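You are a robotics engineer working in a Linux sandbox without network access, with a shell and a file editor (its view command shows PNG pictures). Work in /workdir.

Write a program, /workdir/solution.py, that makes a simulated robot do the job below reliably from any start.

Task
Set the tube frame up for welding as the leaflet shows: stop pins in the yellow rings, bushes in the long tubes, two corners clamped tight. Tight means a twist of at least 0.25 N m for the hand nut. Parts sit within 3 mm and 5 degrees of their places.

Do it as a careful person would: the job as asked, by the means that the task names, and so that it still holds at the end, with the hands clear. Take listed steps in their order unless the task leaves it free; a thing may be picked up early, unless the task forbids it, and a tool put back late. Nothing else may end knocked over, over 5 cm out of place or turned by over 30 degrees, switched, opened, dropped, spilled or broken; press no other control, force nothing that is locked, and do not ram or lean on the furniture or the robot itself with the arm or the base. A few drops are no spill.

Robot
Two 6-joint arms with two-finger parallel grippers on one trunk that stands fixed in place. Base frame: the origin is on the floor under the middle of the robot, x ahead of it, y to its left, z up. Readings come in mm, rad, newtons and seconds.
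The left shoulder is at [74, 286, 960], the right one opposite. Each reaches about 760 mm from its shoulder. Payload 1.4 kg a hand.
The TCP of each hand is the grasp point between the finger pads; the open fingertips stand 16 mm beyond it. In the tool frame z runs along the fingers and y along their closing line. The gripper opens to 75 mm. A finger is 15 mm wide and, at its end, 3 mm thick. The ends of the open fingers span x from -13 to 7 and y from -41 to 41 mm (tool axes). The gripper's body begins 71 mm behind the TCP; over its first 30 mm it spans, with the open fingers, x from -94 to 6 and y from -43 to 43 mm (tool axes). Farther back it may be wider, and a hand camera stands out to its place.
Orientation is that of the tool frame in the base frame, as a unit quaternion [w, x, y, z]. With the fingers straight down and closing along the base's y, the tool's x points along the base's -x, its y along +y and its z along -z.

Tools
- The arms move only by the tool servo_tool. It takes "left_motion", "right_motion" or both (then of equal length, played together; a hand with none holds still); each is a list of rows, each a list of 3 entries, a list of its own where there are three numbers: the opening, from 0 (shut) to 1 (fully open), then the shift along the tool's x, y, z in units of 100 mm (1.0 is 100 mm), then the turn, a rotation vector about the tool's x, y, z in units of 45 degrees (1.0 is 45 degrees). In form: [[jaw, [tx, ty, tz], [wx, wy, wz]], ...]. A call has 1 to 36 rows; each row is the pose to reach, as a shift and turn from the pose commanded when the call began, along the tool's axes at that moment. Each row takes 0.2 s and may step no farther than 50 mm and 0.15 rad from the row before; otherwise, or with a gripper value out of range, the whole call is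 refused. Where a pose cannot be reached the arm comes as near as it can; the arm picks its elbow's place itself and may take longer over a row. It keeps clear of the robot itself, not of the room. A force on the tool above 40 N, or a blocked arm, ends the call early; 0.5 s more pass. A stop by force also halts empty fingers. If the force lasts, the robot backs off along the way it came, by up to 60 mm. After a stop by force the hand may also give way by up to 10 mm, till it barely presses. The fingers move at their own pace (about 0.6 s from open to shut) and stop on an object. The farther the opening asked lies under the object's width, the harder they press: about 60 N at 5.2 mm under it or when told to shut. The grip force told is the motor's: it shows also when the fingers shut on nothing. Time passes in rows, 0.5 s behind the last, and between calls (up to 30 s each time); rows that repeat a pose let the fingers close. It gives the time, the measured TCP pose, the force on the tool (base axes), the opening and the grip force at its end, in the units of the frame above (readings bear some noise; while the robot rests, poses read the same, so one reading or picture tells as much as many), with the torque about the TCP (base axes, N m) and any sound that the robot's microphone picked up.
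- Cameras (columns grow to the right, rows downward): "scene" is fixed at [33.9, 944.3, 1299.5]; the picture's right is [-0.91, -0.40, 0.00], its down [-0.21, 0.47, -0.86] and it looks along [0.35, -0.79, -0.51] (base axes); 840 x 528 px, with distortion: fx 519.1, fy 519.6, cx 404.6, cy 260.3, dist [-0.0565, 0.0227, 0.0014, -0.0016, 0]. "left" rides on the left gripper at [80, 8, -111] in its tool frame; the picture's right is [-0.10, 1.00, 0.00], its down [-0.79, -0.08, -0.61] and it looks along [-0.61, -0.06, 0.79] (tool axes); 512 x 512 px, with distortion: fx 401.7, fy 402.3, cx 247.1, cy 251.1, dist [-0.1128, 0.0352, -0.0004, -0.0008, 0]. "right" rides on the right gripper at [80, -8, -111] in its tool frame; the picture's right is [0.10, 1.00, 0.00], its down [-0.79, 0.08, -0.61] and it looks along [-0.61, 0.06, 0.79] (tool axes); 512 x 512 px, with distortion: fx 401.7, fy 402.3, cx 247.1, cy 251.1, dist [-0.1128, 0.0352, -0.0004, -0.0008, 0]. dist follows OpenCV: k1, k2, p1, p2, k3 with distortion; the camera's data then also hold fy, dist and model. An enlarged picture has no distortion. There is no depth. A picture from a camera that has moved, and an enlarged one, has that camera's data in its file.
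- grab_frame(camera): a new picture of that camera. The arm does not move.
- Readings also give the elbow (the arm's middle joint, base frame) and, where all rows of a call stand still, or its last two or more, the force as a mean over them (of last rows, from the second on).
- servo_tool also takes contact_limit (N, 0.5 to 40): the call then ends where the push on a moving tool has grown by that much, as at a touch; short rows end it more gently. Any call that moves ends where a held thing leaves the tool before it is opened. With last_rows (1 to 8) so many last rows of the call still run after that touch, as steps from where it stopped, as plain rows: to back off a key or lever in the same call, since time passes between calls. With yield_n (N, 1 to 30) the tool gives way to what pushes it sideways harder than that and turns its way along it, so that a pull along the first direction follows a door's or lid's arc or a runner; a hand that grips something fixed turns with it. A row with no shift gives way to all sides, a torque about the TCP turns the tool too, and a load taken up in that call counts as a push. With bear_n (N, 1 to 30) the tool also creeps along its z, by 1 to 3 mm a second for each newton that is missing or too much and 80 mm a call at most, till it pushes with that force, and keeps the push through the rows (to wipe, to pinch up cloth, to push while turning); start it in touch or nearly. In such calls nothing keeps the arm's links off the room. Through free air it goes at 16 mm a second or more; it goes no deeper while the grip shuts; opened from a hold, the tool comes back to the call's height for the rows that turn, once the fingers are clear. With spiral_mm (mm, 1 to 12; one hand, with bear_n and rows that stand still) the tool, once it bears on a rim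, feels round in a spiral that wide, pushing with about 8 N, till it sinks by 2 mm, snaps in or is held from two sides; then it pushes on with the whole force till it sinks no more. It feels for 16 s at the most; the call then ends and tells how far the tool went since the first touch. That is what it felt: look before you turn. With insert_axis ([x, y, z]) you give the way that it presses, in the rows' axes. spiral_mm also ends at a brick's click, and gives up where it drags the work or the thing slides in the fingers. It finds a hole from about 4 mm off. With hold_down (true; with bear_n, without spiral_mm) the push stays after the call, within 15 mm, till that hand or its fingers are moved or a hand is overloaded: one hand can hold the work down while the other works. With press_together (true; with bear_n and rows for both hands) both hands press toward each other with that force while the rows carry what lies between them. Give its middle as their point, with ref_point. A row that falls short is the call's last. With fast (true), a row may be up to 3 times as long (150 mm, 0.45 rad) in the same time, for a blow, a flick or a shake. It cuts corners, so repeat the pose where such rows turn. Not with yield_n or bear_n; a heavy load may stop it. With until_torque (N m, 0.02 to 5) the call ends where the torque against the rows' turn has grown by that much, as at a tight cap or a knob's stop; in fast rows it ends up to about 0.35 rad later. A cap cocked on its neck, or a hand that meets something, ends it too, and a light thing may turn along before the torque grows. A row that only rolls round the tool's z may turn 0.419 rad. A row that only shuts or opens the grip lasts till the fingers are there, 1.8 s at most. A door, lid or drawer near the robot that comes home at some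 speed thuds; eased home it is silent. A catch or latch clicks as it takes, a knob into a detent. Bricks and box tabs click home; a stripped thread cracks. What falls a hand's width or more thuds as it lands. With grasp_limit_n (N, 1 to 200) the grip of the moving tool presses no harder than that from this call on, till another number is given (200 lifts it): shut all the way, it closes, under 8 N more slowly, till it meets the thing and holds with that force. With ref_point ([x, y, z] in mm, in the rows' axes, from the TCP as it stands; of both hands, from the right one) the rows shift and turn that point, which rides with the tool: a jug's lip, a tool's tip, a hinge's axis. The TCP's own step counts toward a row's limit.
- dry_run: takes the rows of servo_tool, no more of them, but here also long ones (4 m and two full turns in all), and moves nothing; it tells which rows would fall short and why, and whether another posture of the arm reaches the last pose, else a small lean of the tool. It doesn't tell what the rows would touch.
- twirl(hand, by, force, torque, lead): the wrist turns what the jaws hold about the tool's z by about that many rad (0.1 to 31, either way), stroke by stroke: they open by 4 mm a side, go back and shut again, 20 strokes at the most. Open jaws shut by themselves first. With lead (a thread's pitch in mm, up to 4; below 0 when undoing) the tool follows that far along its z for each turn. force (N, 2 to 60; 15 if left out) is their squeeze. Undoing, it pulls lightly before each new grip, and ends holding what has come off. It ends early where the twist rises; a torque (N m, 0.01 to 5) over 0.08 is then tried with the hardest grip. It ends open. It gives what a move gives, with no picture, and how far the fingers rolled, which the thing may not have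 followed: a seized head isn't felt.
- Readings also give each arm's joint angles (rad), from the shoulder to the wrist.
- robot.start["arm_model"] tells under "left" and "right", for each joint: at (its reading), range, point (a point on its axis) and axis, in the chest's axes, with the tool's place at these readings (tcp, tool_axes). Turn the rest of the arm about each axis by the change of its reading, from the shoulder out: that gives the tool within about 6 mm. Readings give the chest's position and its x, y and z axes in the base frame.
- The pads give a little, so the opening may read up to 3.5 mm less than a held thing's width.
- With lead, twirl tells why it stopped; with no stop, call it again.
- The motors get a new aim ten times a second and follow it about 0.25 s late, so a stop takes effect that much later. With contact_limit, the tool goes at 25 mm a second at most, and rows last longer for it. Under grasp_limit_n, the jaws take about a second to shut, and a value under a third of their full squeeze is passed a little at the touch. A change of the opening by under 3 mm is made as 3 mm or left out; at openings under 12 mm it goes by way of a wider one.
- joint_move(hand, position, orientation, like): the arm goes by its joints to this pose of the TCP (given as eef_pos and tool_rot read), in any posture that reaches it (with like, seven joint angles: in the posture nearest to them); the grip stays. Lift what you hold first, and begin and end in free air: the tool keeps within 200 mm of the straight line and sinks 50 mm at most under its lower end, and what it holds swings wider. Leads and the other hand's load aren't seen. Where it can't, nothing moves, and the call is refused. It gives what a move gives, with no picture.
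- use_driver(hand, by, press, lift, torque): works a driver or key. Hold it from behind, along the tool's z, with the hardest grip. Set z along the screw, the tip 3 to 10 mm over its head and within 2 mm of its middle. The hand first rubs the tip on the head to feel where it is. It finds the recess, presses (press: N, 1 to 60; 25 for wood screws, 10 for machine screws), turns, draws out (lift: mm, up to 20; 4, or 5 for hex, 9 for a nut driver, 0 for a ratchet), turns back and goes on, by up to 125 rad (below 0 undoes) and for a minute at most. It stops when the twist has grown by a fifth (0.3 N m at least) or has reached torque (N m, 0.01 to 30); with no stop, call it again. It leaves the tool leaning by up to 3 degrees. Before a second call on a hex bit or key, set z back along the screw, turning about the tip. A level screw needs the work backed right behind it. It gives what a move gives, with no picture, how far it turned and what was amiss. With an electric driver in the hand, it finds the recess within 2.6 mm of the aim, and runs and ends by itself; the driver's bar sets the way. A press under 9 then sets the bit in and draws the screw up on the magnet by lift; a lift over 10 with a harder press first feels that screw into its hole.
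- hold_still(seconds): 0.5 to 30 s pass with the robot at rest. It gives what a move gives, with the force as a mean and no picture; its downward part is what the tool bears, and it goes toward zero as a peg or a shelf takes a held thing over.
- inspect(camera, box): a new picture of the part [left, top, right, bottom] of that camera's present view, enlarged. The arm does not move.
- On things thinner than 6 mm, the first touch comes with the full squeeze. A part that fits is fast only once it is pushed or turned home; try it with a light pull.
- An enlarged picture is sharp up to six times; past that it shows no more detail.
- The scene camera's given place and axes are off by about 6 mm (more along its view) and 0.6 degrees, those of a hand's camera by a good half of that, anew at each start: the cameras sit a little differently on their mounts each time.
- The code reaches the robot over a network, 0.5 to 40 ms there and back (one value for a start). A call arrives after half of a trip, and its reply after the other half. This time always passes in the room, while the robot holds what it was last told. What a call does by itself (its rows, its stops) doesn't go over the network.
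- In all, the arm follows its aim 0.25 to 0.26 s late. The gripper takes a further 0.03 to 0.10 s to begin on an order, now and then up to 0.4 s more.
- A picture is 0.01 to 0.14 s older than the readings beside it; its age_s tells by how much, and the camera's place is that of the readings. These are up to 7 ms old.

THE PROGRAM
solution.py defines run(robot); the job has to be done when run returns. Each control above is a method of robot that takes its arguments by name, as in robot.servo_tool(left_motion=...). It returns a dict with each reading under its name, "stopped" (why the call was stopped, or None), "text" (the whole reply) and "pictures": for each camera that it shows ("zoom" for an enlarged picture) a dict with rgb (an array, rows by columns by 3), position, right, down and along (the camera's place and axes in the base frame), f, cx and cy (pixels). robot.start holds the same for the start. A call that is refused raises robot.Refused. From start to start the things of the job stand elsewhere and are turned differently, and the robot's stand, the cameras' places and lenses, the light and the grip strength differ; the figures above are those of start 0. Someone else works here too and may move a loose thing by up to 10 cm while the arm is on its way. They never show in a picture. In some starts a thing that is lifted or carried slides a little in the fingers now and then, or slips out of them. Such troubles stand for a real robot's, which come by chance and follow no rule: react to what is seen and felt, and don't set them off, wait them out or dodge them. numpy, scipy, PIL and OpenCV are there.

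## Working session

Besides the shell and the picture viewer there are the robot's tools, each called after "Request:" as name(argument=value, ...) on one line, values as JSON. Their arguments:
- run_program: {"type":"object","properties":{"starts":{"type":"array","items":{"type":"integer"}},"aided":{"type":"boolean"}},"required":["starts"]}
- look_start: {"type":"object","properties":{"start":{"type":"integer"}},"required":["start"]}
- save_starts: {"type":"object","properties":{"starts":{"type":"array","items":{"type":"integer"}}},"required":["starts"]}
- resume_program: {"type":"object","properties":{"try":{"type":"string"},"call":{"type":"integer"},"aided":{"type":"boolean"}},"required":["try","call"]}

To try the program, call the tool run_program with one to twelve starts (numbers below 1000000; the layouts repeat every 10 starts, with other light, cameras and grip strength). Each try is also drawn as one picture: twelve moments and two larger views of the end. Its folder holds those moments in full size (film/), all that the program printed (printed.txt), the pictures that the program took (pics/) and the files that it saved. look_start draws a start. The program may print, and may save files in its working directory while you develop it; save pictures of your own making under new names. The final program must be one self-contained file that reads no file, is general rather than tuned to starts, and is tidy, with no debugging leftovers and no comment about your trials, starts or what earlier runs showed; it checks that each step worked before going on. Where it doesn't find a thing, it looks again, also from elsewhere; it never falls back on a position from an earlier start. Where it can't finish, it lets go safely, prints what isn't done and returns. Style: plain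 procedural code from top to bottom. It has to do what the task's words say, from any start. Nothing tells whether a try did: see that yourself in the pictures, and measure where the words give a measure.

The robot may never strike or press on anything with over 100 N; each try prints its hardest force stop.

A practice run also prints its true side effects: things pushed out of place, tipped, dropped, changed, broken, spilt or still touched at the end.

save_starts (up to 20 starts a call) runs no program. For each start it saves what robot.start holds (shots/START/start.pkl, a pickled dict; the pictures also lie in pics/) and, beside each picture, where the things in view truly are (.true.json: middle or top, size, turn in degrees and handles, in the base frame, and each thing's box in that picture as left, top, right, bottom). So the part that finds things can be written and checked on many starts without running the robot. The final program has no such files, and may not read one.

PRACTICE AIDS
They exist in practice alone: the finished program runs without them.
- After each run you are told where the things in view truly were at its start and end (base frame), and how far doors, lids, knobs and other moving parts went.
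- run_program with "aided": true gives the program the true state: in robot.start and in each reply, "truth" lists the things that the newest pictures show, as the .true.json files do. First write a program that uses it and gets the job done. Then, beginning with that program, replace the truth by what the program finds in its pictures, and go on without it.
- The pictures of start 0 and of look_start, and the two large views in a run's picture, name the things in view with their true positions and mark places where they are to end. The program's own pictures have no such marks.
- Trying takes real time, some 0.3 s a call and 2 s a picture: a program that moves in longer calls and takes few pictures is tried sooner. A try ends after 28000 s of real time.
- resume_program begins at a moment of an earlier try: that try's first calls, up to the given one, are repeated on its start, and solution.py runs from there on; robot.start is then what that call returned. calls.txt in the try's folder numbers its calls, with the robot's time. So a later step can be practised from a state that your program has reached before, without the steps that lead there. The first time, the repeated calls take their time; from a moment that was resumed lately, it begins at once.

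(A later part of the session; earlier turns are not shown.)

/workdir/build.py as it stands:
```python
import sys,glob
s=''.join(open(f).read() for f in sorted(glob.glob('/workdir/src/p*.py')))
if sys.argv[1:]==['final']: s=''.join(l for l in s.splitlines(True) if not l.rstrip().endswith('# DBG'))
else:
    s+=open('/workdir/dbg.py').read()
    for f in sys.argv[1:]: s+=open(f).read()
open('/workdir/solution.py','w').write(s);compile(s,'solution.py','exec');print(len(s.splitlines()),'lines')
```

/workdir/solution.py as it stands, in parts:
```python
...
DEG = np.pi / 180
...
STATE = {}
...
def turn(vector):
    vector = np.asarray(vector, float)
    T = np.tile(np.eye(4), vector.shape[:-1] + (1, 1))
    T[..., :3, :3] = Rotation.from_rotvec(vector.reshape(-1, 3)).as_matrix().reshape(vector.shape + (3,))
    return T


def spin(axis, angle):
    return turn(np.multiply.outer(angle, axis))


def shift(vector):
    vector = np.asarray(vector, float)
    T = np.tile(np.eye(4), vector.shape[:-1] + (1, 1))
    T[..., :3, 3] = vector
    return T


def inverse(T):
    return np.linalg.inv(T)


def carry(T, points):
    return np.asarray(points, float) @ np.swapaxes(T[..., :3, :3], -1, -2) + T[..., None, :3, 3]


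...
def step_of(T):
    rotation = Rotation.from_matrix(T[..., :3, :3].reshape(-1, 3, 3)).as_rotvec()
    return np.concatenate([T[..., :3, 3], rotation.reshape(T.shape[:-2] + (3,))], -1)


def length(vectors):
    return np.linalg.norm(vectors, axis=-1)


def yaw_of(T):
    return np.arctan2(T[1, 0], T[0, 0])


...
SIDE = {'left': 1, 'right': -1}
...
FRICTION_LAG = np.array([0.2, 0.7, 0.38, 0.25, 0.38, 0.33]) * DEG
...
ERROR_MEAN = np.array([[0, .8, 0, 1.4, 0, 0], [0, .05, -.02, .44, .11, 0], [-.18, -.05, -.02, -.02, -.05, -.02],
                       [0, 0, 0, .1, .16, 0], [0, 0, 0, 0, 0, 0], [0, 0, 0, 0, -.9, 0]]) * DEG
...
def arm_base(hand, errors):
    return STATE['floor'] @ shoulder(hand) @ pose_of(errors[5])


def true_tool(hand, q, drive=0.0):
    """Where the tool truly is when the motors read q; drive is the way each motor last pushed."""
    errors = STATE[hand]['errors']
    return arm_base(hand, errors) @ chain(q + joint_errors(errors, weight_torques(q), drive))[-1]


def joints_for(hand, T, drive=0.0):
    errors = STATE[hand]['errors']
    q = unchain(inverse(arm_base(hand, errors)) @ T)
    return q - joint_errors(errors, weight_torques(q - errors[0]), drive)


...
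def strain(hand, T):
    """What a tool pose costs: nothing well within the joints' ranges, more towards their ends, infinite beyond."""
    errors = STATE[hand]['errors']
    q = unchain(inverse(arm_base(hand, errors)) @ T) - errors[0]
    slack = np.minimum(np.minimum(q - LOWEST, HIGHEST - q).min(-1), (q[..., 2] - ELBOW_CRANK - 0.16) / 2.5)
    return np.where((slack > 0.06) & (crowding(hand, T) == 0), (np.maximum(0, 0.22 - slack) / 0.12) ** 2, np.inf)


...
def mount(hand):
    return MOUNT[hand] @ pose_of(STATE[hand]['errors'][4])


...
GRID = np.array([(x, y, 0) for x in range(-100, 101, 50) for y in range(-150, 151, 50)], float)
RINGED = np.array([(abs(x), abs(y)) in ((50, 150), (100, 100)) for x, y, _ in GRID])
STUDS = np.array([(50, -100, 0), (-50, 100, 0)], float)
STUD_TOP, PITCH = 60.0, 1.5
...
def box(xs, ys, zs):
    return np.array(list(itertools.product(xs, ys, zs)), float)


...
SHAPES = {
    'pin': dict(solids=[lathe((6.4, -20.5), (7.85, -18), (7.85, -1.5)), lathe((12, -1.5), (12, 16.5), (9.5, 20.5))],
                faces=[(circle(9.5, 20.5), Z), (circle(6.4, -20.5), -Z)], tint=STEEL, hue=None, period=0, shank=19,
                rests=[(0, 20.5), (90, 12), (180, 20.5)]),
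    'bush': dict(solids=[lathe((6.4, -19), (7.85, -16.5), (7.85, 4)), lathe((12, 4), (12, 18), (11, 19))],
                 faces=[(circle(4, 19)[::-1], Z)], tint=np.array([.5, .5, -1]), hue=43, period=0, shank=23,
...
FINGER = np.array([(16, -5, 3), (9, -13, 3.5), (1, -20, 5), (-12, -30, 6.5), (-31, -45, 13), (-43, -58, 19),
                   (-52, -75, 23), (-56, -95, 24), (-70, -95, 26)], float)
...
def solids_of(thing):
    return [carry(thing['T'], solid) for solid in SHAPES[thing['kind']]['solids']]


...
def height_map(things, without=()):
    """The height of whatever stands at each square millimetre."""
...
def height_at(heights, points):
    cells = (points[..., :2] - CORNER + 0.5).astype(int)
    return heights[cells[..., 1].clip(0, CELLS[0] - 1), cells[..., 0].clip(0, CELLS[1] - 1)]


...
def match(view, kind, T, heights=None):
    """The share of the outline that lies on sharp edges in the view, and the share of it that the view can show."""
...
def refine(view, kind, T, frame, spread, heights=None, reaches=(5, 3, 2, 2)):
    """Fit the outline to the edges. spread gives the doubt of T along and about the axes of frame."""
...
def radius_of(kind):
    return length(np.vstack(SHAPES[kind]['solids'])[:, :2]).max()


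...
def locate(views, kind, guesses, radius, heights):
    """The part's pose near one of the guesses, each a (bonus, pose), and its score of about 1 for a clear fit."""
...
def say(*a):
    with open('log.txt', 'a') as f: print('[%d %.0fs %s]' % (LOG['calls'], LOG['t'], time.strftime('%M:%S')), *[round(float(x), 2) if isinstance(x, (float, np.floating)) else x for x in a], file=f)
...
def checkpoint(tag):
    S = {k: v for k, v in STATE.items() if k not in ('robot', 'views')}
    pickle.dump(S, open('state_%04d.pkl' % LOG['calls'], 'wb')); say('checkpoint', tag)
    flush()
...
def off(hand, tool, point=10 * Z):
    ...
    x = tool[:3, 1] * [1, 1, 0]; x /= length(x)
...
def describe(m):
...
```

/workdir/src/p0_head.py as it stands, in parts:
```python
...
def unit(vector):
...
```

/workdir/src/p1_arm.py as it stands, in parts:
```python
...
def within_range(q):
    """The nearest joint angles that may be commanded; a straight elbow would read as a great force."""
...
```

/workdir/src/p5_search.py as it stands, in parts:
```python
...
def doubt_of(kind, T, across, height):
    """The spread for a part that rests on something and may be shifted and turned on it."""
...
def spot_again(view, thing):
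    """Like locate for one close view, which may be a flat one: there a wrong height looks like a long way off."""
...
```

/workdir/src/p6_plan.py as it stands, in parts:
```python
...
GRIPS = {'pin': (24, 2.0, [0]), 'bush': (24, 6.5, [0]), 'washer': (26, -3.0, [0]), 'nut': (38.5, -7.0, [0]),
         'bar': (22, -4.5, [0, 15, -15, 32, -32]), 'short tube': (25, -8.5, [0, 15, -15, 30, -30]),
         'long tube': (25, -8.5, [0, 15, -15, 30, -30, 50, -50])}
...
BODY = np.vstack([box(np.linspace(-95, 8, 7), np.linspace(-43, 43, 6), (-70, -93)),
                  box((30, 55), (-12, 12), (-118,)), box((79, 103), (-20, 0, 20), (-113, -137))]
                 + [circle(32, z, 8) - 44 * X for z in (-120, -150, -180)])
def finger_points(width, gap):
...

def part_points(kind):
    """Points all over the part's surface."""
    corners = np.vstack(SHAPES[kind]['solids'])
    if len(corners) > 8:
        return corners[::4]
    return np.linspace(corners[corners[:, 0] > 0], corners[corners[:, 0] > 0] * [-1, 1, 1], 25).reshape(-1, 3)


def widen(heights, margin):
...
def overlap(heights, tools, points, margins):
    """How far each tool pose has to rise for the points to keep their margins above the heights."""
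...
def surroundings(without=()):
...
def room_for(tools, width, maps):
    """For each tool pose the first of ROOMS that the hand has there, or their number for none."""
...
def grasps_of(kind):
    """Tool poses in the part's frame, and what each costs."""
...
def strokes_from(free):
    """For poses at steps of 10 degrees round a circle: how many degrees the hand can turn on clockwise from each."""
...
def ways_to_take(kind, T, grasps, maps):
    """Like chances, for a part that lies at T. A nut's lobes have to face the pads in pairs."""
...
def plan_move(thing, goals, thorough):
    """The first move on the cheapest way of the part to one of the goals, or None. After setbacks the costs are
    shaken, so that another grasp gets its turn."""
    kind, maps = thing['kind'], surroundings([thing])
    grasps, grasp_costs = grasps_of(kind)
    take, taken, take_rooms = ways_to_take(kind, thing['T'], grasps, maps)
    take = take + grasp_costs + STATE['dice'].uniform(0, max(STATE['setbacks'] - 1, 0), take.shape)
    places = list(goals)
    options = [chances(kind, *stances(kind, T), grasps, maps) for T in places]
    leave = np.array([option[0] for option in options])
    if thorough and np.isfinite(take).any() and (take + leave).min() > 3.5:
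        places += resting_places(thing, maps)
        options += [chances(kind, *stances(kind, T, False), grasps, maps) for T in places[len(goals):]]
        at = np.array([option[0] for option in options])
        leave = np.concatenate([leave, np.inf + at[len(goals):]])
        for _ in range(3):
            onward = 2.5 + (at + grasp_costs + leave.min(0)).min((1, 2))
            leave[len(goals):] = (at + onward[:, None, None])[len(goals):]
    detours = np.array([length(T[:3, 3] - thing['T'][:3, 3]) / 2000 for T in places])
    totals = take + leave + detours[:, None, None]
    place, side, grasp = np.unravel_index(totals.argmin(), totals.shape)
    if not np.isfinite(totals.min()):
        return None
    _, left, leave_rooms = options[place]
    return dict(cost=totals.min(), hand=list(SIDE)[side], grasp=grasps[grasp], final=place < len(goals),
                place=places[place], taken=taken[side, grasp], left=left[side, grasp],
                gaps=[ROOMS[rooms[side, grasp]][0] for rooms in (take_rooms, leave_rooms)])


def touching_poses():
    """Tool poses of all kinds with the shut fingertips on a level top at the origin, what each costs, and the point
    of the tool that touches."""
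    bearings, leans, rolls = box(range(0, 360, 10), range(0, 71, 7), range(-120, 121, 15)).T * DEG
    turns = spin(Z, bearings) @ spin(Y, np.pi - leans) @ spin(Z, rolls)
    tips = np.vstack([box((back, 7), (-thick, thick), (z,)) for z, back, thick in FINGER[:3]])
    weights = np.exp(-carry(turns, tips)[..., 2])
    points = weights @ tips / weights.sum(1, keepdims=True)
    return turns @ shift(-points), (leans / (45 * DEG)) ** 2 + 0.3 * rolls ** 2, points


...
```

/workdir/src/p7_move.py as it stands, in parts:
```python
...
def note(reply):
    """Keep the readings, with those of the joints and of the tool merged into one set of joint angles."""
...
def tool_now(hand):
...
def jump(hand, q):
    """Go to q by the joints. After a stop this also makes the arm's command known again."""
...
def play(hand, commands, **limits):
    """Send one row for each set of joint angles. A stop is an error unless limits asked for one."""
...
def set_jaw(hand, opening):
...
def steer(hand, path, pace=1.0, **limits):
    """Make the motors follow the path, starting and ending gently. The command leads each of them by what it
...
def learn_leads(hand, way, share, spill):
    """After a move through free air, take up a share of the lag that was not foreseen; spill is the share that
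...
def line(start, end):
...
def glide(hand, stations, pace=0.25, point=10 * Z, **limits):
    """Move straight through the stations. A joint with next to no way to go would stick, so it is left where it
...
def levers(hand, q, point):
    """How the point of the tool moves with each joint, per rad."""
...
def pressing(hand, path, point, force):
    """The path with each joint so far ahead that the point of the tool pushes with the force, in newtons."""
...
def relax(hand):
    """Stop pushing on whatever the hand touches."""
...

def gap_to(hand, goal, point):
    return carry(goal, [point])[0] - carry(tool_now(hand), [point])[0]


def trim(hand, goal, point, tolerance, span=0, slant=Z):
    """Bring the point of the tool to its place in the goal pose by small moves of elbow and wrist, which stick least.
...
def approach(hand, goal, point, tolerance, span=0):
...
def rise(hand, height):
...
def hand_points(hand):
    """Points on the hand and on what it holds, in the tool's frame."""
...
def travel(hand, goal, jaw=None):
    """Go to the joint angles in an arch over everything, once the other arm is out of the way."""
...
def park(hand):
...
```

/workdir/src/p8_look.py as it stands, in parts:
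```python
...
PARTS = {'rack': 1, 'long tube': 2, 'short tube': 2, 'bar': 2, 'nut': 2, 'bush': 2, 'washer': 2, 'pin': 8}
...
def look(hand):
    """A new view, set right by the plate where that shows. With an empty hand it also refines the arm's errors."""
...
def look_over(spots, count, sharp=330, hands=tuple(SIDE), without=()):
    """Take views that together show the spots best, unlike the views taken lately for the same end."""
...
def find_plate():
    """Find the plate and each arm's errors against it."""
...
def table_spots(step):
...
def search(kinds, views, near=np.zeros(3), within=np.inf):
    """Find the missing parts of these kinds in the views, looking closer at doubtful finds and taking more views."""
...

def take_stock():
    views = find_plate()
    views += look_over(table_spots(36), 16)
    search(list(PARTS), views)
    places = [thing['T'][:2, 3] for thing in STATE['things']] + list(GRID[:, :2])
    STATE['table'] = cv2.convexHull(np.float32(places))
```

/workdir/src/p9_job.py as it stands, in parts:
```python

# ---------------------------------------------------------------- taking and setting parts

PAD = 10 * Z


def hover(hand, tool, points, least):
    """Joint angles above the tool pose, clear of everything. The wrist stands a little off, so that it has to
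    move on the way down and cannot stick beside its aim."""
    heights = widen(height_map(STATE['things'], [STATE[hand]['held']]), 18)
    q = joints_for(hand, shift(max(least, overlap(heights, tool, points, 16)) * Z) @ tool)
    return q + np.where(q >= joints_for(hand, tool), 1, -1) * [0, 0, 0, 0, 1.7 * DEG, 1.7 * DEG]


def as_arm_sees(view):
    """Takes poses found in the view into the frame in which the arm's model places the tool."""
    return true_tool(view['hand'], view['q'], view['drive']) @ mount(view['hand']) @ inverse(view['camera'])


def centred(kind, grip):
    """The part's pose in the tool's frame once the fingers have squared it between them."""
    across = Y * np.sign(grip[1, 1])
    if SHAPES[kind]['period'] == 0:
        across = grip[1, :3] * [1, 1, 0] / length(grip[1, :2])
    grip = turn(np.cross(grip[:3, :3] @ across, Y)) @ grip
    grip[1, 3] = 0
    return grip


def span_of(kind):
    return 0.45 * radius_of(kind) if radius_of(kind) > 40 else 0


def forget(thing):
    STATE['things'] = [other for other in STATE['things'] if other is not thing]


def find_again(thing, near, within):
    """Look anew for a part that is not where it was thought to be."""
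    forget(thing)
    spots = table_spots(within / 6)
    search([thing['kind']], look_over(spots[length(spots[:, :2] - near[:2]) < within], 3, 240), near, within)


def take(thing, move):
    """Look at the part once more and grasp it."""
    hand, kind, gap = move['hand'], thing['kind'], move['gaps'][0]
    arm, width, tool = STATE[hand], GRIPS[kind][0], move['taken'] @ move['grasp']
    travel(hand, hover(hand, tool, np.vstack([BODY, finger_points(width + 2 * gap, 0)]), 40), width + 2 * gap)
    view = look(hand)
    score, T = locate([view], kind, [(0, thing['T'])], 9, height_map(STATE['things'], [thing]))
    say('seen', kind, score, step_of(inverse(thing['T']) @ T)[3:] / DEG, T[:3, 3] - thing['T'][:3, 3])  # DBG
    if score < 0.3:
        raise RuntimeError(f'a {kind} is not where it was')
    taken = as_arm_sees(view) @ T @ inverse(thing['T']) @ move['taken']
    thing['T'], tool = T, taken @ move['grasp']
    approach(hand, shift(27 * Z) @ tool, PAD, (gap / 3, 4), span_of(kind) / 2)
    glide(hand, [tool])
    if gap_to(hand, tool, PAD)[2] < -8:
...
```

```bash
cd /workdir; python3 - <<'E'
f='src/p6_plan.py'; s=open(f).read(); i=s.index('def touching_poses')
s=s[:i]+'''def slanted(angles):
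    """Tool turns for rows of bearing, lean and roll."""
    return spin(Z, angles[..., 0]) @ spin(Y, np.pi - angles[..., 1]) @ spin(Z, angles[..., 2])


def lowest_points(turns):
    """The point of the shut fingertips that touches a level top."""
    tips = np.vstack([box((back, 7), (-thick, thick), (z,)) for z, back, thick in FINGER[:3]])
    weights = np.exp(-carry(turns, tips)[..., 2])
    return weights @ tips / weights.sum(-1, keepdims=True)


def touch_costs(hand, tools, maps):
    costs = strain(hand, tools)
    tried = np.isfinite(costs)
    blocked = np.maximum(overlap(maps[4], tools[tried], finger_points(0, 0), 1), overlap(maps[7], tools[tried], BODY, 8))
    costs[tried] += np.where(blocked > 0, np.inf, 0)
    return costs


def drawn(T, touch, way):
    """The poses of a part that is drawn along the way by a point on its top: off its middle, it trails like a cart.
    Also the angle by which that point is off the lead."""
    shares, arm = np.linspace(8 / length(way), 1, 12), (touch - T[:3, 3]) * [1, 1, 0]
    angle = np.arctan2(np.cross(way, arm)[2], way @ arm) * (length(arm) > 20)
    turned = 2 * np.arctan(np.tan(angle / 2) * np.exp(-shares * length(way) / (1.7 * length(arm) + 1))) - angle
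    return shift(touch + np.outer(shares, way)) @ spin(Z, turned) @ shift(-touch) @ T, abs(angle)


def plan_drag(thing):
    """How to draw a part that cannot be grasped, with the fingertips pressed on it, to a better place; or None.
    The hand may come more upright on the way, as far as the reach allows."""
    kind, T, maps, plans = thing['kind'], thing['T'], surroundings([thing]), []
    grasps, grasp_costs = grasps_of(kind)
    angles = box(range(0, 360, 10), range(0, 66, 5), range(-120, 121, 15)) * DEG
    points = lowest_points(slanted(angles))
    rolls, shares = 'shank' in SHAPES[kind] and abs(T[2, 2]) < 0.5, np.linspace(0, 1, 4)[:, None, None]
    for along, hand in itertools.product({0, 1.7 * span_of(kind), -1.7 * span_of(kind)}, SIDE):
        touch = np.r_[carry(T, [(along, 0, 9 * rolls)])[0, :2], np.vstack(solids_of(thing))[:, 2].max()]
        tools = shift(touch) @ slanted(angles) @ shift(-points)
        costs = angles ** 2 @ [0, 1.6, 0.3] + touch_costs(hand, tools, maps) + strain(hand, shift(35 * Z) @ tools)
        some = np.repeat(np.argsort(costs)[:min(60, np.isfinite(costs).sum())], 2)
        rising = np.resize([0, 0.3 * DEG], len(some))
        for angle, distance in itertools.product(range(0, 360, 10), (25, 45, 65, 85, 110, 140)[:len(some)]):
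            way = distance * spin(Z, angle * DEG)[:3, 0]
            poses, backwards = drawn(T, touch, way)
            end, swept = poses[-1, :3, 3], height_at(maps[0], carry(poses, part_points(kind)))
            if np.ptp(swept) > 2 or backwards > 2 or cv2.pointPolygonTest(STATE['table'], end[:2], True) < -25:
                continue
            strokes = shift(touch + shares * way) @ slanted(angles[some] - shares * np.outer(rising * distance, Y)) \\
                @ shift(-points[some])
            totals = costs[some] + touch_costs(hand, strokes[1:], maps).mean(0) + 0.2 * (rising > 0)
            if np.isfinite(totals.min()):
                far = length((end - arm_base(hand, STATE[hand]['errors'])[:3, 3])[:2])
                ease = (ways_to_take(kind, poses[-1], grasps, maps)[0] + grasp_costs).min()
                cost = totals.min() + min(ease, 9 + abs(far - 430) / 25) + distance / 70 + 0.5 * (along != 0) \\
                    + 3 * rolls * length(np.cross(T[:3, 2], unit(way))) + STATE['dice'].uniform(0, STATE['setbacks'])
                best = totals.argmin()
                plans.append(dict(cost=cost, hand=hand, stroke=strokes[:, best], point=points[some[best]], way=way))
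                plans[-1].update(ease=ease, along=along, end=poses[-1], tool=strokes[0, best])  # DBG
    return min(plans, key=lambda plan: plan['cost'], default=None)
'''
s=s.replace('''def part_points(kind):''','''def span_of(kind):
    """For long parts, the distance from the middle at which a wrong turn is reckoned."""
    return 0.45 * radius_of(kind) if radius_of(kind) > 40 else 0


def part_points(kind):''')
open(f,'w').write(s)
open('src/p9_job.py','w').write('''

# ---------------------------------------------------------------- taking and setting parts

PAD = 10 * Z
WEIGHTS = {'pin': 1.1, 'bush': 0.7, 'washer': 0.3, 'nut': 0.4, 'bar': 2.2, 'short tube': 2.8, 'long tube': 4.6}
# Where to aim, beside the best guess, in the tries to get a part in.
PECKS = [(0, 0), (0, 0), (1.4, 0), (-1.4, 0), (0, 1.5), (0, -1.5), (0, 0), (2.6, 0), (-2.6, 0), (0, 0)]


def hover(hand, tool, points, least):
    """Joint angles above the tool pose, clear of everything. The wrist stands a little off, so that it has to
    move on the way down and cannot stick beside its aim."""
    heights = widen(height_map(STATE['things'], [STATE[hand]['held']]), 18)
    q = joints_for(hand, shift(max(least, overlap(heights, tool, points, 16)) * Z) @ tool)
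    return q + np.where(q >= joints_for(hand, tool), 1, -1) * [0, 0, 0, 0, 1.7 * DEG, 1.7 * DEG]


def as_arm_sees(view):
    """Takes poses found in the view into the frame in which the arm's model places the tool."""
    return true_tool(view['hand'], view['q'], view['drive']) @ mount(view['hand']) @ inverse(view['camera'])


def in_reach(hand, tool):
    q = joints_for(hand, tool)
    return abs(within_range(q) - q).max() < 1e-6


def sight_part(hand, thing):
    """Look at a part from close by. Gives what takes its former pose to the present one, as the arm sees it."""
    view, former = look(hand), thing['T']
    score, T = spot_again(view, thing)
    say('seen', thing['kind'], score, step_of(inverse(former) @ T)[3:] / DEG, T[:3, 3] - former[:3, 3])  # DBG
    if score < 0.5:
        raise RuntimeError(f"a {thing['kind']} is not where it should be")
    thing['T'] = shift((former[2, 3] - T[2, 3]) * Z) @ T
    return as_arm_sees(view) @ T @ inverse(former)


def centred(kind, grip):
    """The part's pose in the tool's frame once the fingers have squared it between them."""
    across = Y * np.sign(grip[1, 1]) if SHAPES[kind]['period'] else unit(grip[1, :3] * [1, 1, 0])
    grip = turn(np.cross(grip[:3, :3] @ across, Y)) @ grip
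    grip[1, 3] = 0
    return grip


def bear(hand, sign):
    """Let the command lead by what the held part's weight will bend the joints (sign 1), or no longer (-1)."""
    arm = STATE[hand]
    weight = sign * WEIGHTS[arm['held']['kind']] * Z
    arm['leads'] = arm['leads'] + pressing(hand, [arm['read']], arm['grip'][:3, 3], weight) - arm['read']


def take(thing, move):
    """Look at the part once more, grasp it and lift it."""
    hand, kind, gap = move['hand'], thing['kind'], move['gaps'][0]
    arm, width, tool = STATE[hand], GRIPS[kind][0], move['taken'] @ move['grasp']
    travel(hand, hover(hand, tool, np.vstack([BODY, finger_points(width + 2 * gap, 0)]), 40), width + 2 * gap)
    taken = sight_part(hand, thing) @ move['taken']
    tool = taken @ move['grasp']
    if not in_reach(hand, tool):
        raise RuntimeError(f'a {kind} is out of reach for this grasp')
    approach(hand, shift(27 * Z) @ tool, PAD, (gap / 3, 4), span_of(kind) / 2)
    glide(hand, [tool])
    if gap_to(hand, tool, PAD)[2] < -8:
        raise RuntimeError(f'the fingers did not get down beside a {kind}')
    trim(hand, tool, PAD, (1.6, 1), span_of(kind))
    set_jaw(hand, 0)
    say('closed', arm['width'], off(hand, tool))  # DBG
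    if not -4.5 < arm['width'] - width < 2:
        raise RuntimeError(f'the fingers did not close on a {kind}')
    arm.update(held=thing, grip=centred(kind, inverse(tool_now(hand)) @ taken))
    thing['placed'] = False
    bear(hand, 1)
    rise(hand, 40)


def feel_grip(hand, view):
    """Correct the held part's pose in the hand by the view. That it has slid or turned between the pads is believed
    only if that fits much better."""
    arm = STATE[hand]
    kind, tool = arm['held']['kind'], view['camera'] @ inverse(mount(hand))
    T, frame, heights = tool @ arm['grip'], tool @ shift(PAD), height_map(STATE['things'], [arm['held']])
    spread = np.array([1, 0.25, 1, 0.002, 0.02 if span_of(kind) else 0.004, 0.003])
    fits = [(0, refine([view], kind, T, frame, spread, heights))]
    for drop, pitch in itertools.product((0, 4, 8), (0, -0.1, 0.1) if span_of(kind) else (0,)):
        slid = shift(-drop * Z) @ frame @ spin(Y, pitch) @ inverse(frame) @ T
        fits.append((0.15, refine([view], kind, slid, frame, [2, 0.25, 2, 0.002, 0.04, 0.003], heights, (8, 5, 3, 2))))
    score, fit = max([(0.5, T)] + [(match(view, kind, one, heights)[0] - malus, one) for malus, one in fits],
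                     key=lambda found: found[0])
    say('grip', match(view, kind, T, heights)[0], score, step_of(inverse(frame) @ fit @ inverse(T) @ frame)[[0, 1, 2, 4]] / [1, 1, 1, DEG])  # DBG
    arm['grip'] = inverse(tool) @ fit


def foot_of(kind):
    return -SHAPES[kind]['rests'][0][1] * Z


def placed(kind):
    return [thing for thing in STATE['things'] if thing['kind'] == kind and thing['placed']]


def depth_of(kind, move):
    """How far the part slides into, onto or between something until it rests at its place."""
    if 'shank' in SHAPES[kind]:
        return SHAPES[kind]['shank'] * (move['place'][2, 2] > 0.9)
    if 'tube' in kind:
        return 25 * move['final'] * (kind == 'short tube' or bool(placed('short tube')))
    return (STUD_TOP - move['place'][2, 3] - foot_of(kind)[2]) * move['final']


def dip(hand, tool, foot, span, push=np.zeros(3)):
    """Aim the foot of the held part from just above its place in the tool pose, and let it down by the shoulder
    alone, so that the other joints keep the aim. push is a force to the side that comes first."""
    arm, above = STATE[hand], 5 + span / 12
    learn_leads(hand, glide(hand, [shift((above + 2) * Z) @ tool], 0.3, foot), 0.4, 0.2)
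    swing = levers(hand, arm['read'], foot)[:, 1]
    trim(hand, shift(above * swing / swing[2]) @ tool, foot, (0.7, 3), span, swing / swing[2])
    before = off(hand, tool, foot)  # DBG
    down = (gap_to(hand, tool, foot)[2] - 8) / swing[2] + arm['leads'][0, 1] - arm['command'][1] + arm['read'][1]
    aside = pressing(hand, [arm['command']], foot, push)[0] - arm['command']
    shares = [(0.5, 0), (1, 0), (1, 0)] * bool(push.any()) + [(1, share) for share in (0.3, 0.5, 0.7, 0.85, 1)]
    play(hand, arm['command'] + np.array(shares) @ [aside, down * np.eye(6)[1]])
    say('  dip', before[:3], off(hand, tool, foot), (arm['command'] - arm['read']) / DEG)  # DBG


def seat(hand, tool, foot, depth):
    """Push the held part down towards its place for as long as it follows. Gives how far above that it stays."""
    for _ in range(4):
        above = -gap_to(hand, tool, foot)[2]
        if above < 2:
            break
        glide(hand, [shift(-min(above + 2.5, 10 if above > depth - 5 else 30) * Z) @ tool_now(hand)], 0.25, foot)
        say('  pushed', off(hand, tool, foot), (STATE[hand]['command'] - STATE[hand]['read']) / DEG)  # DBG
        if -gap_to(hand, tool, foot)[2] > above - 3:
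            break
    gap = gap_to(hand, tool, foot)
    return -gap[2] if length(gap[:2]) < 9 else np.inf


def circling(hand, middle, tool, angle):
    """Joint angles that take the tool by the angle round the vertical through middle."""
    share = np.linspace(0, 1, int(abs(angle) / DEG / 3) + 3)
    return joints_for(hand, shift(middle) @ spin(Z, share * angle) @ shift(-middle) @ tool)


def start_thread(hand):
    """Press the held nut on the stud on which it rests and turn it. True if it then stands a light pull."""
    arm, tool = STATE[hand], tool_now(hand)
    middle = (tool @ arm['grip'])[:3, 3]
    free = np.isfinite(strain(hand, shift(middle) @ spin(Z, np.arange(36) * 10 * DEG) @ shift(-middle) @ tool))
    angle = -np.clip(strokes_from(free)[0], 60, 170) * DEG
    steer(hand, pressing(hand, circling(hand, middle, tool, angle), arm['grip'][:3, 3], -4 * Z), 0.6)
    tool = tool_now(hand)
    say('  started', angle / DEG, (tool @ arm['grip'])[:3, 3] - middle, (arm['command'] - arm['read']) / DEG, arm['torque'])  # DBG
    glide(hand, [shift(13 * Z) @ tool])
    say('  pulled', off(hand, tool), (arm['command'] - arm['read']) / DEG)  # DBG
    return tool_now(hand)[2, 3] < tool[2, 3] + 6


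def insert(hand, left, seen, depth):
    """Slide the held part into its hole, onto its stud or between its neighbours. After each miss a picture tells
    how to aim better. left is its pose in the end, seen takes that into the arm's frame."""
    arm, kind = STATE[hand], STATE[hand]['held']['kind']
    mouth = shift(depth * Z) @ left
    target, aim = carry(mouth, [foot_of(kind)])[0], seen @ mouth
    ahead = unit((target - arm_base(hand, arm['errors'])[:3, 3]) * [1, 1, 0])
    for attempt, peck in enumerate(PECKS):
        foot = carry(arm['grip'], [foot_of(kind)])[0]
        tool = shift(peck[0] * ahead + peck[1] * np.cross(Z, ahead)) @ aim @ inverse(arm['grip'])
        if not in_reach(hand, tool):
            break
        dip(hand, tool, foot, span_of(kind) / 2)
        if kind != 'nut' and seat(hand, shift(-depth * Z) @ tool, foot, depth) < (5 if 'tube' in kind else depth - 10):
            return
        view = look(hand)
        feel_grip(hand, view)
        felt = carry(tool_now(hand) @ arm['grip'], [foot_of(kind)])[0]
        shown = carry(view['camera'] @ inverse(mount(hand)) @ arm['grip'], [foot_of(kind)])[0]
        ray = unit(view['camera'][:3, 3] - shown)
        too_low = np.clip(np.clip(shown[2], target[2] - 2.5, target[2]) - shown[2], -3, 3)
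        miss = (shown - target + too_low * ray * ray[2] / (0.24 + ray[2] ** 2)) * [1, 1, 0]
        news = np.clip(felt - miss - carry(aim, [foot_of(kind)])[0], -3.5, 3.5)
        say('  MISS', attempt, miss[:2], shown[2] - target[2], 'news', news)  # DBG
        if kind == 'nut' and length(miss) < 2 + 0.4 * attempt and start_thread(hand):
            return
        aim = shift(0.65 * news) @ aim
        rise(hand, np.clip(target[2] - shown[2], 0, depth) + 14)
    raise RuntimeError(f'a {kind} would not go in')


def lay(hand, move, tool):
    """Set the held part down. A long tube comes down between studs and pins, and leans on the pins before it lands."""
    arm, kind = STATE[hand], STATE[hand]['held']['kind']
    foot, outward = carry(arm['grip'], [foot_of(kind)])[0], move['place'][:3, 1] * move['final']
    tool = shift(-2.5 * outward) @ tool
    if move['final']:
        for height, tolerance in ((68, 2.5), (31, 1.5)):
            approach(hand, shift(height * Z - outward) @ tool, foot, (tolerance, 4), span_of(kind))
    dip(hand, tool, foot, span_of(kind) * (1 if move['final'] else 0.5), 2.4 * outward)
    if seat(hand, tool, foot, 0) > 12:
        raise RuntimeError(f'a {kind} did not come down at its place')


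def between_mitres(place):
    """How far from its place a tube goes in best: a little outward, and midway between the tubes at its ends."""
    ends = [(np.sign(tube['T'][:3, 3] @ place[:3, 0]), tube) for tube in placed('long tube') + placed('short tube')
            if abs(tube['T'][:3, 1] @ place[:3, 1]) < 0.5]
    room = sum(side * (tube['T'][:3, 3] @ (side * place[:3, 0] - place[:3, 1])) for side, tube in ends) / 2
    return 1.4 * place[:3, 1] + np.clip(room, -1.5, 1.5) * place[:3, 0] * (len(ends) == 2)


def let_go(hand, opening):
    arm = STATE[hand]
    if span_of(arm['held']['kind']) or arm['held']['kind'] == 'nut':
        relax(hand)
    bear(hand, -1)
    arm['held'] = None
    set_jaw(hand, opening)
    rise(hand, 45)


def put(move):
    """Bring the held part to its place, let it go and see that it is there."""
    hand = move['hand']
    arm = STATE[hand]
    thing, kind = arm['held'], arm['held']['kind']
    depth = depth_of(kind, move)
    left = shift(between_mitres(move['place'])) @ move['left'] if depth and 'tube' in kind else move['left']
    travel(hand, hover(hand, left @ inverse(arm['grip']), hand_points(hand), depth + 25))
    view = look(hand)
    feel_grip(hand, view)
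    if depth:
        insert(hand, left, as_arm_sees(view), depth)
    else:
        lay(hand, move, as_arm_sees(view) @ left @ inverse(arm['grip']))
    thing.update(T=move['place'].copy(), sure=depth > 10 and 'tube' not in kind)
    if kind == 'nut':
        thing['T'][:3, :3] = spin(Z, yaw_of(tool_now(hand) @ arm['grip']))[:3, :3]
    let_go(hand, GRIPS[kind][0] + 2 * move['gaps'][1])
    score, T = spot_again(look(hand), thing)
    say('PUT', kind, score, step_of(inverse(thing['T']) @ T)[3:] / DEG, T[:3, 3] - thing['T'][:3, 3])  # DBG
    if score < (0.35 if thing['sure'] else 0.5):
        raise RuntimeError(f'a {kind} is not where it was left')
    if not depth or span_of(kind):
        thing['T'] = shift((thing['T'][2, 3] - T[2, 3]) * Z) @ T
    thing.update(placed=move['final'], checked=False)


def drag(thing, plan):
    """Press the shut fingertips on the part and draw it along."""
    hand, point, press = plan['hand'], plan['point'], 3 + 1.4 * WEIGHTS[thing['kind']]
    travel(hand, hover(hand, plan['stroke'][0], np.vstack([BODY, finger_points(0, 0)]), 35), 0)
    moved = sight_part(hand, thing)
    stroke = shift(gap_between(moved @ plan['stroke'][0], plan['stroke'][0], point)) @ plan['stroke']
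    approach(hand, shift(9 * Z) @ stroke[0], point, (1.5, 3))
    glide(hand, [shift(-3 * Z) @ stroke[0]], 0.2, point)
    say('  touch', off(hand, stroke[0], point), (STATE[hand]['command'] - STATE[hand]['read']) / DEG)  # DBG
    path = joints_for(hand, np.concatenate([line(start, end) for start, end in zip(stroke, stroke[1:])]))
    steer(hand, np.vstack([pressing(hand, path[:1], point, -press * Z),
                           pressing(hand, path, point, press * (0.3 * unit(plan['way']) - Z))]), 0.15)
    say('  drawn', gap_to(hand, stroke[-1], point), (STATE[hand]['command'] - STATE[hand]['read']) / DEG)  # DBG
    relax(hand)
    rise(hand, 45)
    near = thing['T'][:3, 3] + 0.7 * plan['way']
    review(near, 110, thing)
    say('  DRAGGED', *[np.r_[t['T'][:3, 3], yaw_of(t['T']) / DEG, t['T'][:3, 2]] for t in STATE['things'][-1:] + [dict(T=plan['end'])]])  # DBG


# ---------------------------------------------------------------- screwing the nuts down

def plan_strokes(nut):
    """The hand and grasp that turn the nut best, and the yaws of the nut between which they can."""
    grasps, plans = grasps_of('nut')[0], []
    tools = (shift(nut['T'][:3, 3]) @ spin(Z, np.arange(36) * 10 * DEG))[:, None] @ grasps
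    roomy = room_for(tools.reshape(-1, 4, 4), GRIPS['nut'][0] + 6, surroundings([nut])).reshape(36, -1) < 2
    for hand in SIDE:
        free = roomy & (np.maximum(strain(hand, tools), strain(hand, shift(45 * Z) @ tools)) < 1.2)
        strokes = (strokes_from(free) - 10) // 60 * 60
        worth = strokes + 100 * grasps[:, 2, 2] ** 2 - 10 * STATE[hand]['parked'] - 5 * strain(hand, tools).clip(0, 9)
        first, grasp = np.unravel_index(worth.argmax(), worth.shape)
        plans.append((worth.max(), hand, grasps[grasp], first * 10 * DEG, (first * 10 - 5 - strokes[first, grasp]) * DEG))
    return max(plans, key=lambda plan: plan[0])[1:]


def sight_nut(hand, nut):
    """Measure the nut's height and turn on its stud."""
    view, heights = look(hand), height_map(STATE['things'], [nut])
    guesses = [shift(rise * Z) @ nut['T'] @ spin(Z, yaw * DEG) for rise in (0, -4, 4) for yaw in range(0, 60, 15)]
    fits = [refine([view], 'nut', T, shift(T[:3, 3]), [0.3, 0.3, 3, 1e-4, 1e-4, 0.15], heights) for T in guesses]
    score, fit = max(((match(view, 'nut', T, heights)[0], T) for T in fits), key=lambda found: found[0])
    say('NUT', hand, score, fit[:3, 3], nut['T'][2, 3], (yaw_of(fit) - yaw_of(nut['T'])) / DEG % 60)  # DBG
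    if score < 0.5:
        raise RuntimeError('a nut is not on its stud')
    nut['T'] = shift([*nut['T'][:2, 3], fit[2, 3]]) @ spin(Z, yaw_of(fit))
    return as_arm_sees(view)


def twist_borne(hand, middle):
    """Twist on by a few degrees and give the twist that the nut then bears, in N m."""
    arm, tool, twist = STATE[hand], tool_now(hand), 0
    for degrees in (4, 7, 10):
        if twist < 0.6:
            steer(hand, circling(hand, middle, tool, -degrees * DEG)[-1:])
            twist = arm['torque'][2]
            say('  twist', degrees, step_of(tool_now(hand) @ inverse(tool))[5] / DEG, (arm['command'] - arm['read']) / DEG, arm['torque'])  # DBG
    relax(hand)
    return twist


def screw_down(nut):
    """Look at the nut, then turn it stroke by stroke for two turns or until it is tight."""
    hand, grasp, first, last = plan_strokes(nut)
    arm, opening, tight = STATE[hand], GRIPS['nut'][0] + 22, False
    STATE['task'] = dict(hand=hand, thing=nut)
    travel(hand, hover(hand, shift(nut['T'][:3, 3]) @ spin(Z, (first + last) / 2) @ grasp, BODY, 45), opening)
    seen = sight_nut(hand, nut)
    yaw = first - (first - yaw_of(nut['T'])) % (60 * DEG)
    tool = seen @ shift(nut['T'][:3, 3]) @ spin(Z, yaw) @ grasp
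    glide(hand, [shift(32 * Z) @ tool, tool], 0.5)
    for strokes_left in range(int(4 * np.pi / (first - last)), -1, -1):
        middle = carry(seen, [nut['T'][:3, 3]])[0]
        trim(hand, tool, PAD, (2, 2), 20)
        set_jaw(hand, 0)
        if abs(arm['width'] - GRIPS['nut'][0]) > 6:
            raise RuntimeError('the fingers did not close on a nut')
        before = yaw_of(tool_now(hand) @ inverse(grasp))
        stopped = steer_until(hand, circling(hand, middle, tool, last - yaw), 0.6)
        say('  stroke', arm['width'], (yaw - last) / DEG, stopped, arm['torque'], (tool_now(hand) @ inverse(grasp))[:3, 3] - middle)  # DBG
        tight = stopped and twist_borne(hand, middle) > 0.5
        turned = (before - yaw_of(tool_now(hand) @ inverse(grasp)) + 1) % (2 * np.pi) - 1
        nut['T'] = shift([0, 0, -PITCH * turned / 2 / np.pi]) @ nut['T'] @ spin(Z, -turned)
        set_jaw(hand, opening)
        if tight or not strokes_left:
            break
        back = first + 3 * DEG - (first + 3 * DEG - yaw_of(nut['T'])) % (60 * DEG)
        tool = seen @ shift(nut['T'][:3, 3]) @ spin(Z, back) @ grasp
        steer(hand, circling(hand, middle, tool, yaw - turned - back)[::-1])
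        yaw = back
    rise(hand, 45)
    if tight:
        sight_nut(hand, nut)
        nut['tight'] = nut['T'][2, 3] < NUT_HOME + 2


def steer_until(hand, path, torque):
    steer(hand, path, until_torque=torque)
    return STATE[hand]['lost']


# ---------------------------------------------------------------- the job

ORDER = ('pin', 'long tube', 'short tube', 'bush', 'bar', 'washer', 'nut')
NUT_HOME = 63.0


def goals_of(kind):
    if kind == 'pin':
        return [shift(hole + 1.5 * Z) for hole in GRID[RINGED]]
    if kind == 'long tube':
        return [spin(Z, angle) @ shift([0, 75, 12.5]) for angle in (np.pi / 2, -np.pi / 2)]
    if kind == 'short tube':
        return [spin(Z, angle) @ shift([0, 125, 12.5]) for angle in (0, np.pi)]
    if kind == 'bush':
        return [shift(tube['T'][:3, 3] * [1, 1, 0] + 21 * Z) for tube in placed('long tube')]
    return [shift(stud + {'bar': 32, 'washer': 43.5, 'nut': 72}[kind] * Z) @ spin(Z, np.pi / 4) for stud in STUDS]


def open_goals(kind):
    return [goal for goal in goals_of(kind) if all(length((thing['T'] - goal)[:2, 3]) > 20 for thing in placed(kind))]


def misplacement(thing):
    """How far the part is from its nearest goal, and by how many degrees it is turned against that."""
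    goal = min(goals_of(thing['kind']), key=lambda goal: length((thing['T'] - goal)[:3, 3]), default=shift(999 * Z))
    period = SHAPES[thing['kind']]['period'] if span_of(thing['kind']) else 1e-6
    turned = ((yaw_of(thing['T']) - yaw_of(goal)) / DEG + period / 2) % period - period / 2
    return length((thing['T'] - goal)[:3, 3]), abs(turned) + np.arccos(min(thing['T'][2, 2], 1)) / DEG


def inspect(kind):
    """Measure the tubes and bars on the plate from above. The worst one that sits badly has to be set again, unless
    something lies on it by now; the demands ease with each such round."""
    things = placed('long tube') + placed('short tube') + placed('bar')
    spots = np.vstack([carry(thing['T'], np.outer([-2, 0, 2], span_of(thing['kind']) * X) + 12 * Z) for thing in things])
    views, worst = look_over(spots, 3, 260), (1, None)
    for thing in things:
        name, heights = thing['kind'], height_map(STATE['things'], [thing])
        score, T = locate(views, name, [(0, thing['T'])], 6, heights)
        T = refine(views, name, T, shift(T[:3, 3]), doubt_of(name, T, 1.5, 0.1), heights)
        thing.update(T=T if score > 0.4 else thing['T'], checked=True)
        away, turned = misplacement(thing)
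        say('INSPECT', name, score, T[:3, 3], yaw_of(T) / DEG, away, turned)  # DBG
        allowed = min((1.5 if kind == 'long tube' else 2.2) + 0.2 * STATE['rounds'][kind], 2.8)
        badness = max(away / allowed, turned * span_of(name) * 2 * DEG / allowed if 'tube' in name else turned / 4)
        if badness > worst[0] and (name == 'bar') == (kind == 'bar') and STATE['rounds'][kind] < 7:
            worst = badness, thing
    STATE['rounds'][kind] += 1
    if worst[1]:
        worst[1]['placed'] = False


def set_one(kind):
    """Make one move towards the open goals of this kind: set a part, shift it to a handier place, or seek one."""
    goals = open_goals(kind)
    loose = [thing for thing in STATE['things'] if thing['kind'] == kind and not thing['placed']]
    checkpoint(kind)  # DBG
    for thorough in (False, True):
        moves = [(move, thing) for thing in loose for move in [plan_move(thing, goals, thorough)] if move]
        move, thing = min(moves, key=lambda pair: pair[0]['cost'], default=(dict(cost=np.inf, take=np.inf), None))
        if move['cost'] < 3.5:
            break
    if move['take'] > 4.5:
        drags = [(plan, one) for one in loose for plan in [plan_drag(one)] if plan and plan['cost'] < move['take']
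                 or plan and not moves]
        if drags:
            plan, thing = min(drags, key=lambda pair: pair[0]['cost'])
            say('DRAG', kind, thing['T'][:3, 3], thing['T'][:3, 2], plan['hand'], plan['cost'], plan['ease'], plan['along'], plan['way'], np.degrees(np.arccos(-plan['stroke'][[0, -1], 2, 2])))  # DBG
            STATE['task'] = dict(hand=plan['hand'], thing=thing)
            return drag(thing, plan)
    if not moves:
        for thing in loose:
            forget(thing)
        search([kind], look_over(table_spots(36), 12))
        mark_found(kind)
        raise RuntimeError(f'no {kind} was found that can be taken')
    say('MOVE', kind, thing['T'][:3, 3], move['place'][:2, 3], describe(move))  # DBG
    STATE['task'] = dict(move, thing=thing)
    take(thing, move)
    put(move)
    STATE['setbacks'] *= not move['final']


def mark_found(kind):
    """A part that a search finds at its goal counts as placed."""
    for thing in STATE['things']:
        if thing['kind'] == kind and not thing['placed'] and max(misplacement(thing)) < 5:
            thing.update(placed=True, checked=False)


def recover():
    """Get the hand clear after a mishap. A part that it still holds goes back to where it came from; any other is
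    sought round the place where it was last."""
    task = STATE['task']
    for hand in SIDE:
        if STATE[hand]['lost']:
            jump(hand, STATE[hand]['read'])
    if not task:
        return
    hand, thing = task['hand'], task['thing']
    arm = STATE[hand]
    if arm['held'] and arm['width'] > 10 and not task.get('returning'):
        task['returning'] = True
        rise(hand, 40)
        return put(dict(task, place=thing['T'], left=task['taken'], final=False, gaps=task['gaps'][::-1]))
    if arm['held']:
        thing['T'] = shift(tool_now(hand)[:3, 3])
        let_go(hand, arm['width'] + 10)
    else:
        set_jaw(hand, max(arm['jaw'], arm['width'] + 10))
        rise(hand, 45)
    if not thing['placed']:
        review(thing['T'][:3, 3], 150, thing)
        mark_found(thing['kind'])


def next_step():
    """Do the next thing that the leaflet's order asks for. False once nothing is left."""
    if 'table' not in STATE:
        take_stock()
        return True
    for kind in ORDER:
        if len(placed(kind)) < PARTS[kind]:
            set_one(kind)
            return True
        if span_of(kind) and not all(thing['checked'] for thing in placed(kind)):
            inspect(kind)
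            return True
    for nut in placed('nut'):
        if not nut.get('tight'):
            checkpoint('nut')  # DBG
            screw_down(nut)
            return True
    return False


def report():
    for kind in ORDER:
        if len(placed(kind)) < PARTS[kind]:
            print(f'Not done: {PARTS[kind] - len(placed(kind))} of {PARTS[kind]} of the kind {kind} are not set.')
        for thing in placed(kind):
            if span_of(kind) and (misplacement(thing)[0] > 3 or misplacement(thing)[1] > 5):
                print(f'Not done: a {kind} sits {misplacement(thing)[0]:.1f} mm off its place.')
            if kind == 'nut' and not thing.get('tight'):
                print('Not done: a nut is not tight.')


def run(robot):
    STATE.clear()
    STATE.update(robot=robot, things=[], eyes=[np.zeros(3)], task=None, setbacks=0, floor=shift([0, 0, -770]),
                 rounds=dict.fromkeys(ORDER, 0), dice=np.random.default_rng(0))
    for hand in SIDE:
        STATE[hand] = dict(name=hand, errors=ERROR_MEAN.copy(), sightings=[], jaw=75, held=None, parked=True,
                           lost=True, leads=np.outer([1, -1], FRICTION_LAG))
    note(robot.start)
    work()


def work():
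    troubled = False
    for _ in range(130):
        try:
            if troubled:
                recover()
            STATE['task'], troubled = None, False
            if not next_step():
                break
        except (RuntimeError, STATE['robot'].Refused) as mishap:
            say('MISHAP', mishap)  # DBG
            STATE['setbacks'], troubled = STATE['setbacks'] + 1, True
            if STATE['setbacks'] > 8:
                print(f'Giving up: {mishap}.')
                break
    for hand in SIDE:
        park(hand)
    report()
''')
def sub(f,a,b):
    s=open(f).read(); assert s.count(a)==1,(f,a,s.count(a)); open(f,'w').write(s.replace(a,b))
sub('src/p7_move.py','''def gap_to(hand, goal, point):
    return carry(goal, [point])[0] - carry(tool_now(hand), [point])[0]
''','''def gap_between(goal, tool, point):
    return carry(goal, [point])[0] - carry(tool, [point])[0]


def gap_to(hand, goal, point):
    return gap_between(goal, tool_now(hand), point)
''')
sub('src/p6_plan.py',"grasp=grasps[grasp], final=","grasp=grasps[grasp], take=take[side, grasp], final=")
sub('src/p8_look.py','''def take_stock():
    views = find_plate()''','''def forget(thing):
    STATE['things'] = [other for other in STATE['things'] if other is not thing]


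def review(near, within, sought):
    """Look over a region again for the sought part, and for any other that has left its place there."""
    forget(sought)
    spots, kinds = table_spots(within / 6), {sought['kind']}
    views = look_over(spots[length(spots[:, :2] - near[:2]) < within], 3, 240)
    for thing in [thing for thing in STATE['things'] if thing['kind'] in GRIPS and not thing['placed']]:
        kind, T, heights = thing['kind'], thing['T'], height_map(STATE['things'], [thing])
        close = [view for view in views if length(view['camera'][:3, 3] - T[:3, 3]) < 380
                 and match(view, kind, T, heights)[1] > 0.6]
        if close and locate(close, kind, [(0, T)], 6, heights)[0] < 0.4:
            say('GONE', kind, T[:3, 3])  # DBG
            forget(thing)
            kinds.add(kind)
    search([kind for kind in PARTS if kind in kinds], views, near, within + 40 * (len(kinds) > 1))


def take_stock():
    STATE.update(floor=shift([0, 0, -770]), things=[])
    for hand in SIDE:
        STATE[hand].update(errors=ERROR_MEAN.copy(), sightings=[])
    views = find_plate()''')
E
sed -i 's/p\[.tool.\]\[2,2\]/p["stroke"][0,2,2]/' t54.py; (python3 t54.py 30 32 33 > /tmp/a.txt 2>&1 & python3 t54.py 35 36 37 38 > /tmp/b.txt 2>&1; wait); cat /tmp/a.txt /tmp/b.txt; python3 build.py; python3 -m pyflakes solution.py 2>&1 | head
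```

```text
30 long tube(-3,192 y179) inf left at 0 cost 0.4 ease 0.0 way [13. 22.] lean 0 4.6s
30 washer(260,-474 y0) inf right at 0 cost 3.8 ease 1.1 way [-65.   0.] lean 50 2.1s
32 pin(252,-453 L y-101) inf right at 0 cost 22.4 ease inf way [-132.  -48.] lean 59 1.5s
32 washer(262,-406 y0) inf right at 0 cost 4.9 ease 1.1 way [-84.  15.] lean 54 0.8s
33 pin(194,-95 L y47) inf right at 0 cost 8.9 ease 4.6 way [-25.   4.] lean 50 0.9s
33 short tube(70,497 y118) 3.8 left at 0 cost 1.6 ease 0.3 way [-56. -33.] lean 29 6.8s
33 bush(275,-377 y0) 4.1 right at 0 cost 3.2 ease 1.4 way [-25.   0.] lean 50 1.4s
33 bar(235,-289 y80) inf right at -39 cost 3.2 ease 0.9 way [-64.  11.] lean 40 5.2s
35 long tube(-25,197 y179) 4.7 left at 0 cost 0.4 ease 0.0 way [19. 16.] lean 0 9.5s
35 bush(62,-200 L y76) inf right at 0 cost 5.2 ease 1.6 way [-64. -11.] lean 0 0.5s
36 bar(181,-181 y98) inf right at -39 cost 5.3 ease 3.0 way [-44.   8.] lean 40 3.4s
37 bar(333,-337 y78) inf right at 39 cost 4.6 ease 1.3 way [-85.   0.] lean 50 3.2s
38 washer(303,-296 y0) inf right at 0 cost 4.7 ease 0.8 way [-108.  -19.] lean 59 1.1s
1976 lines
python3.13: No module named pyflakes
```

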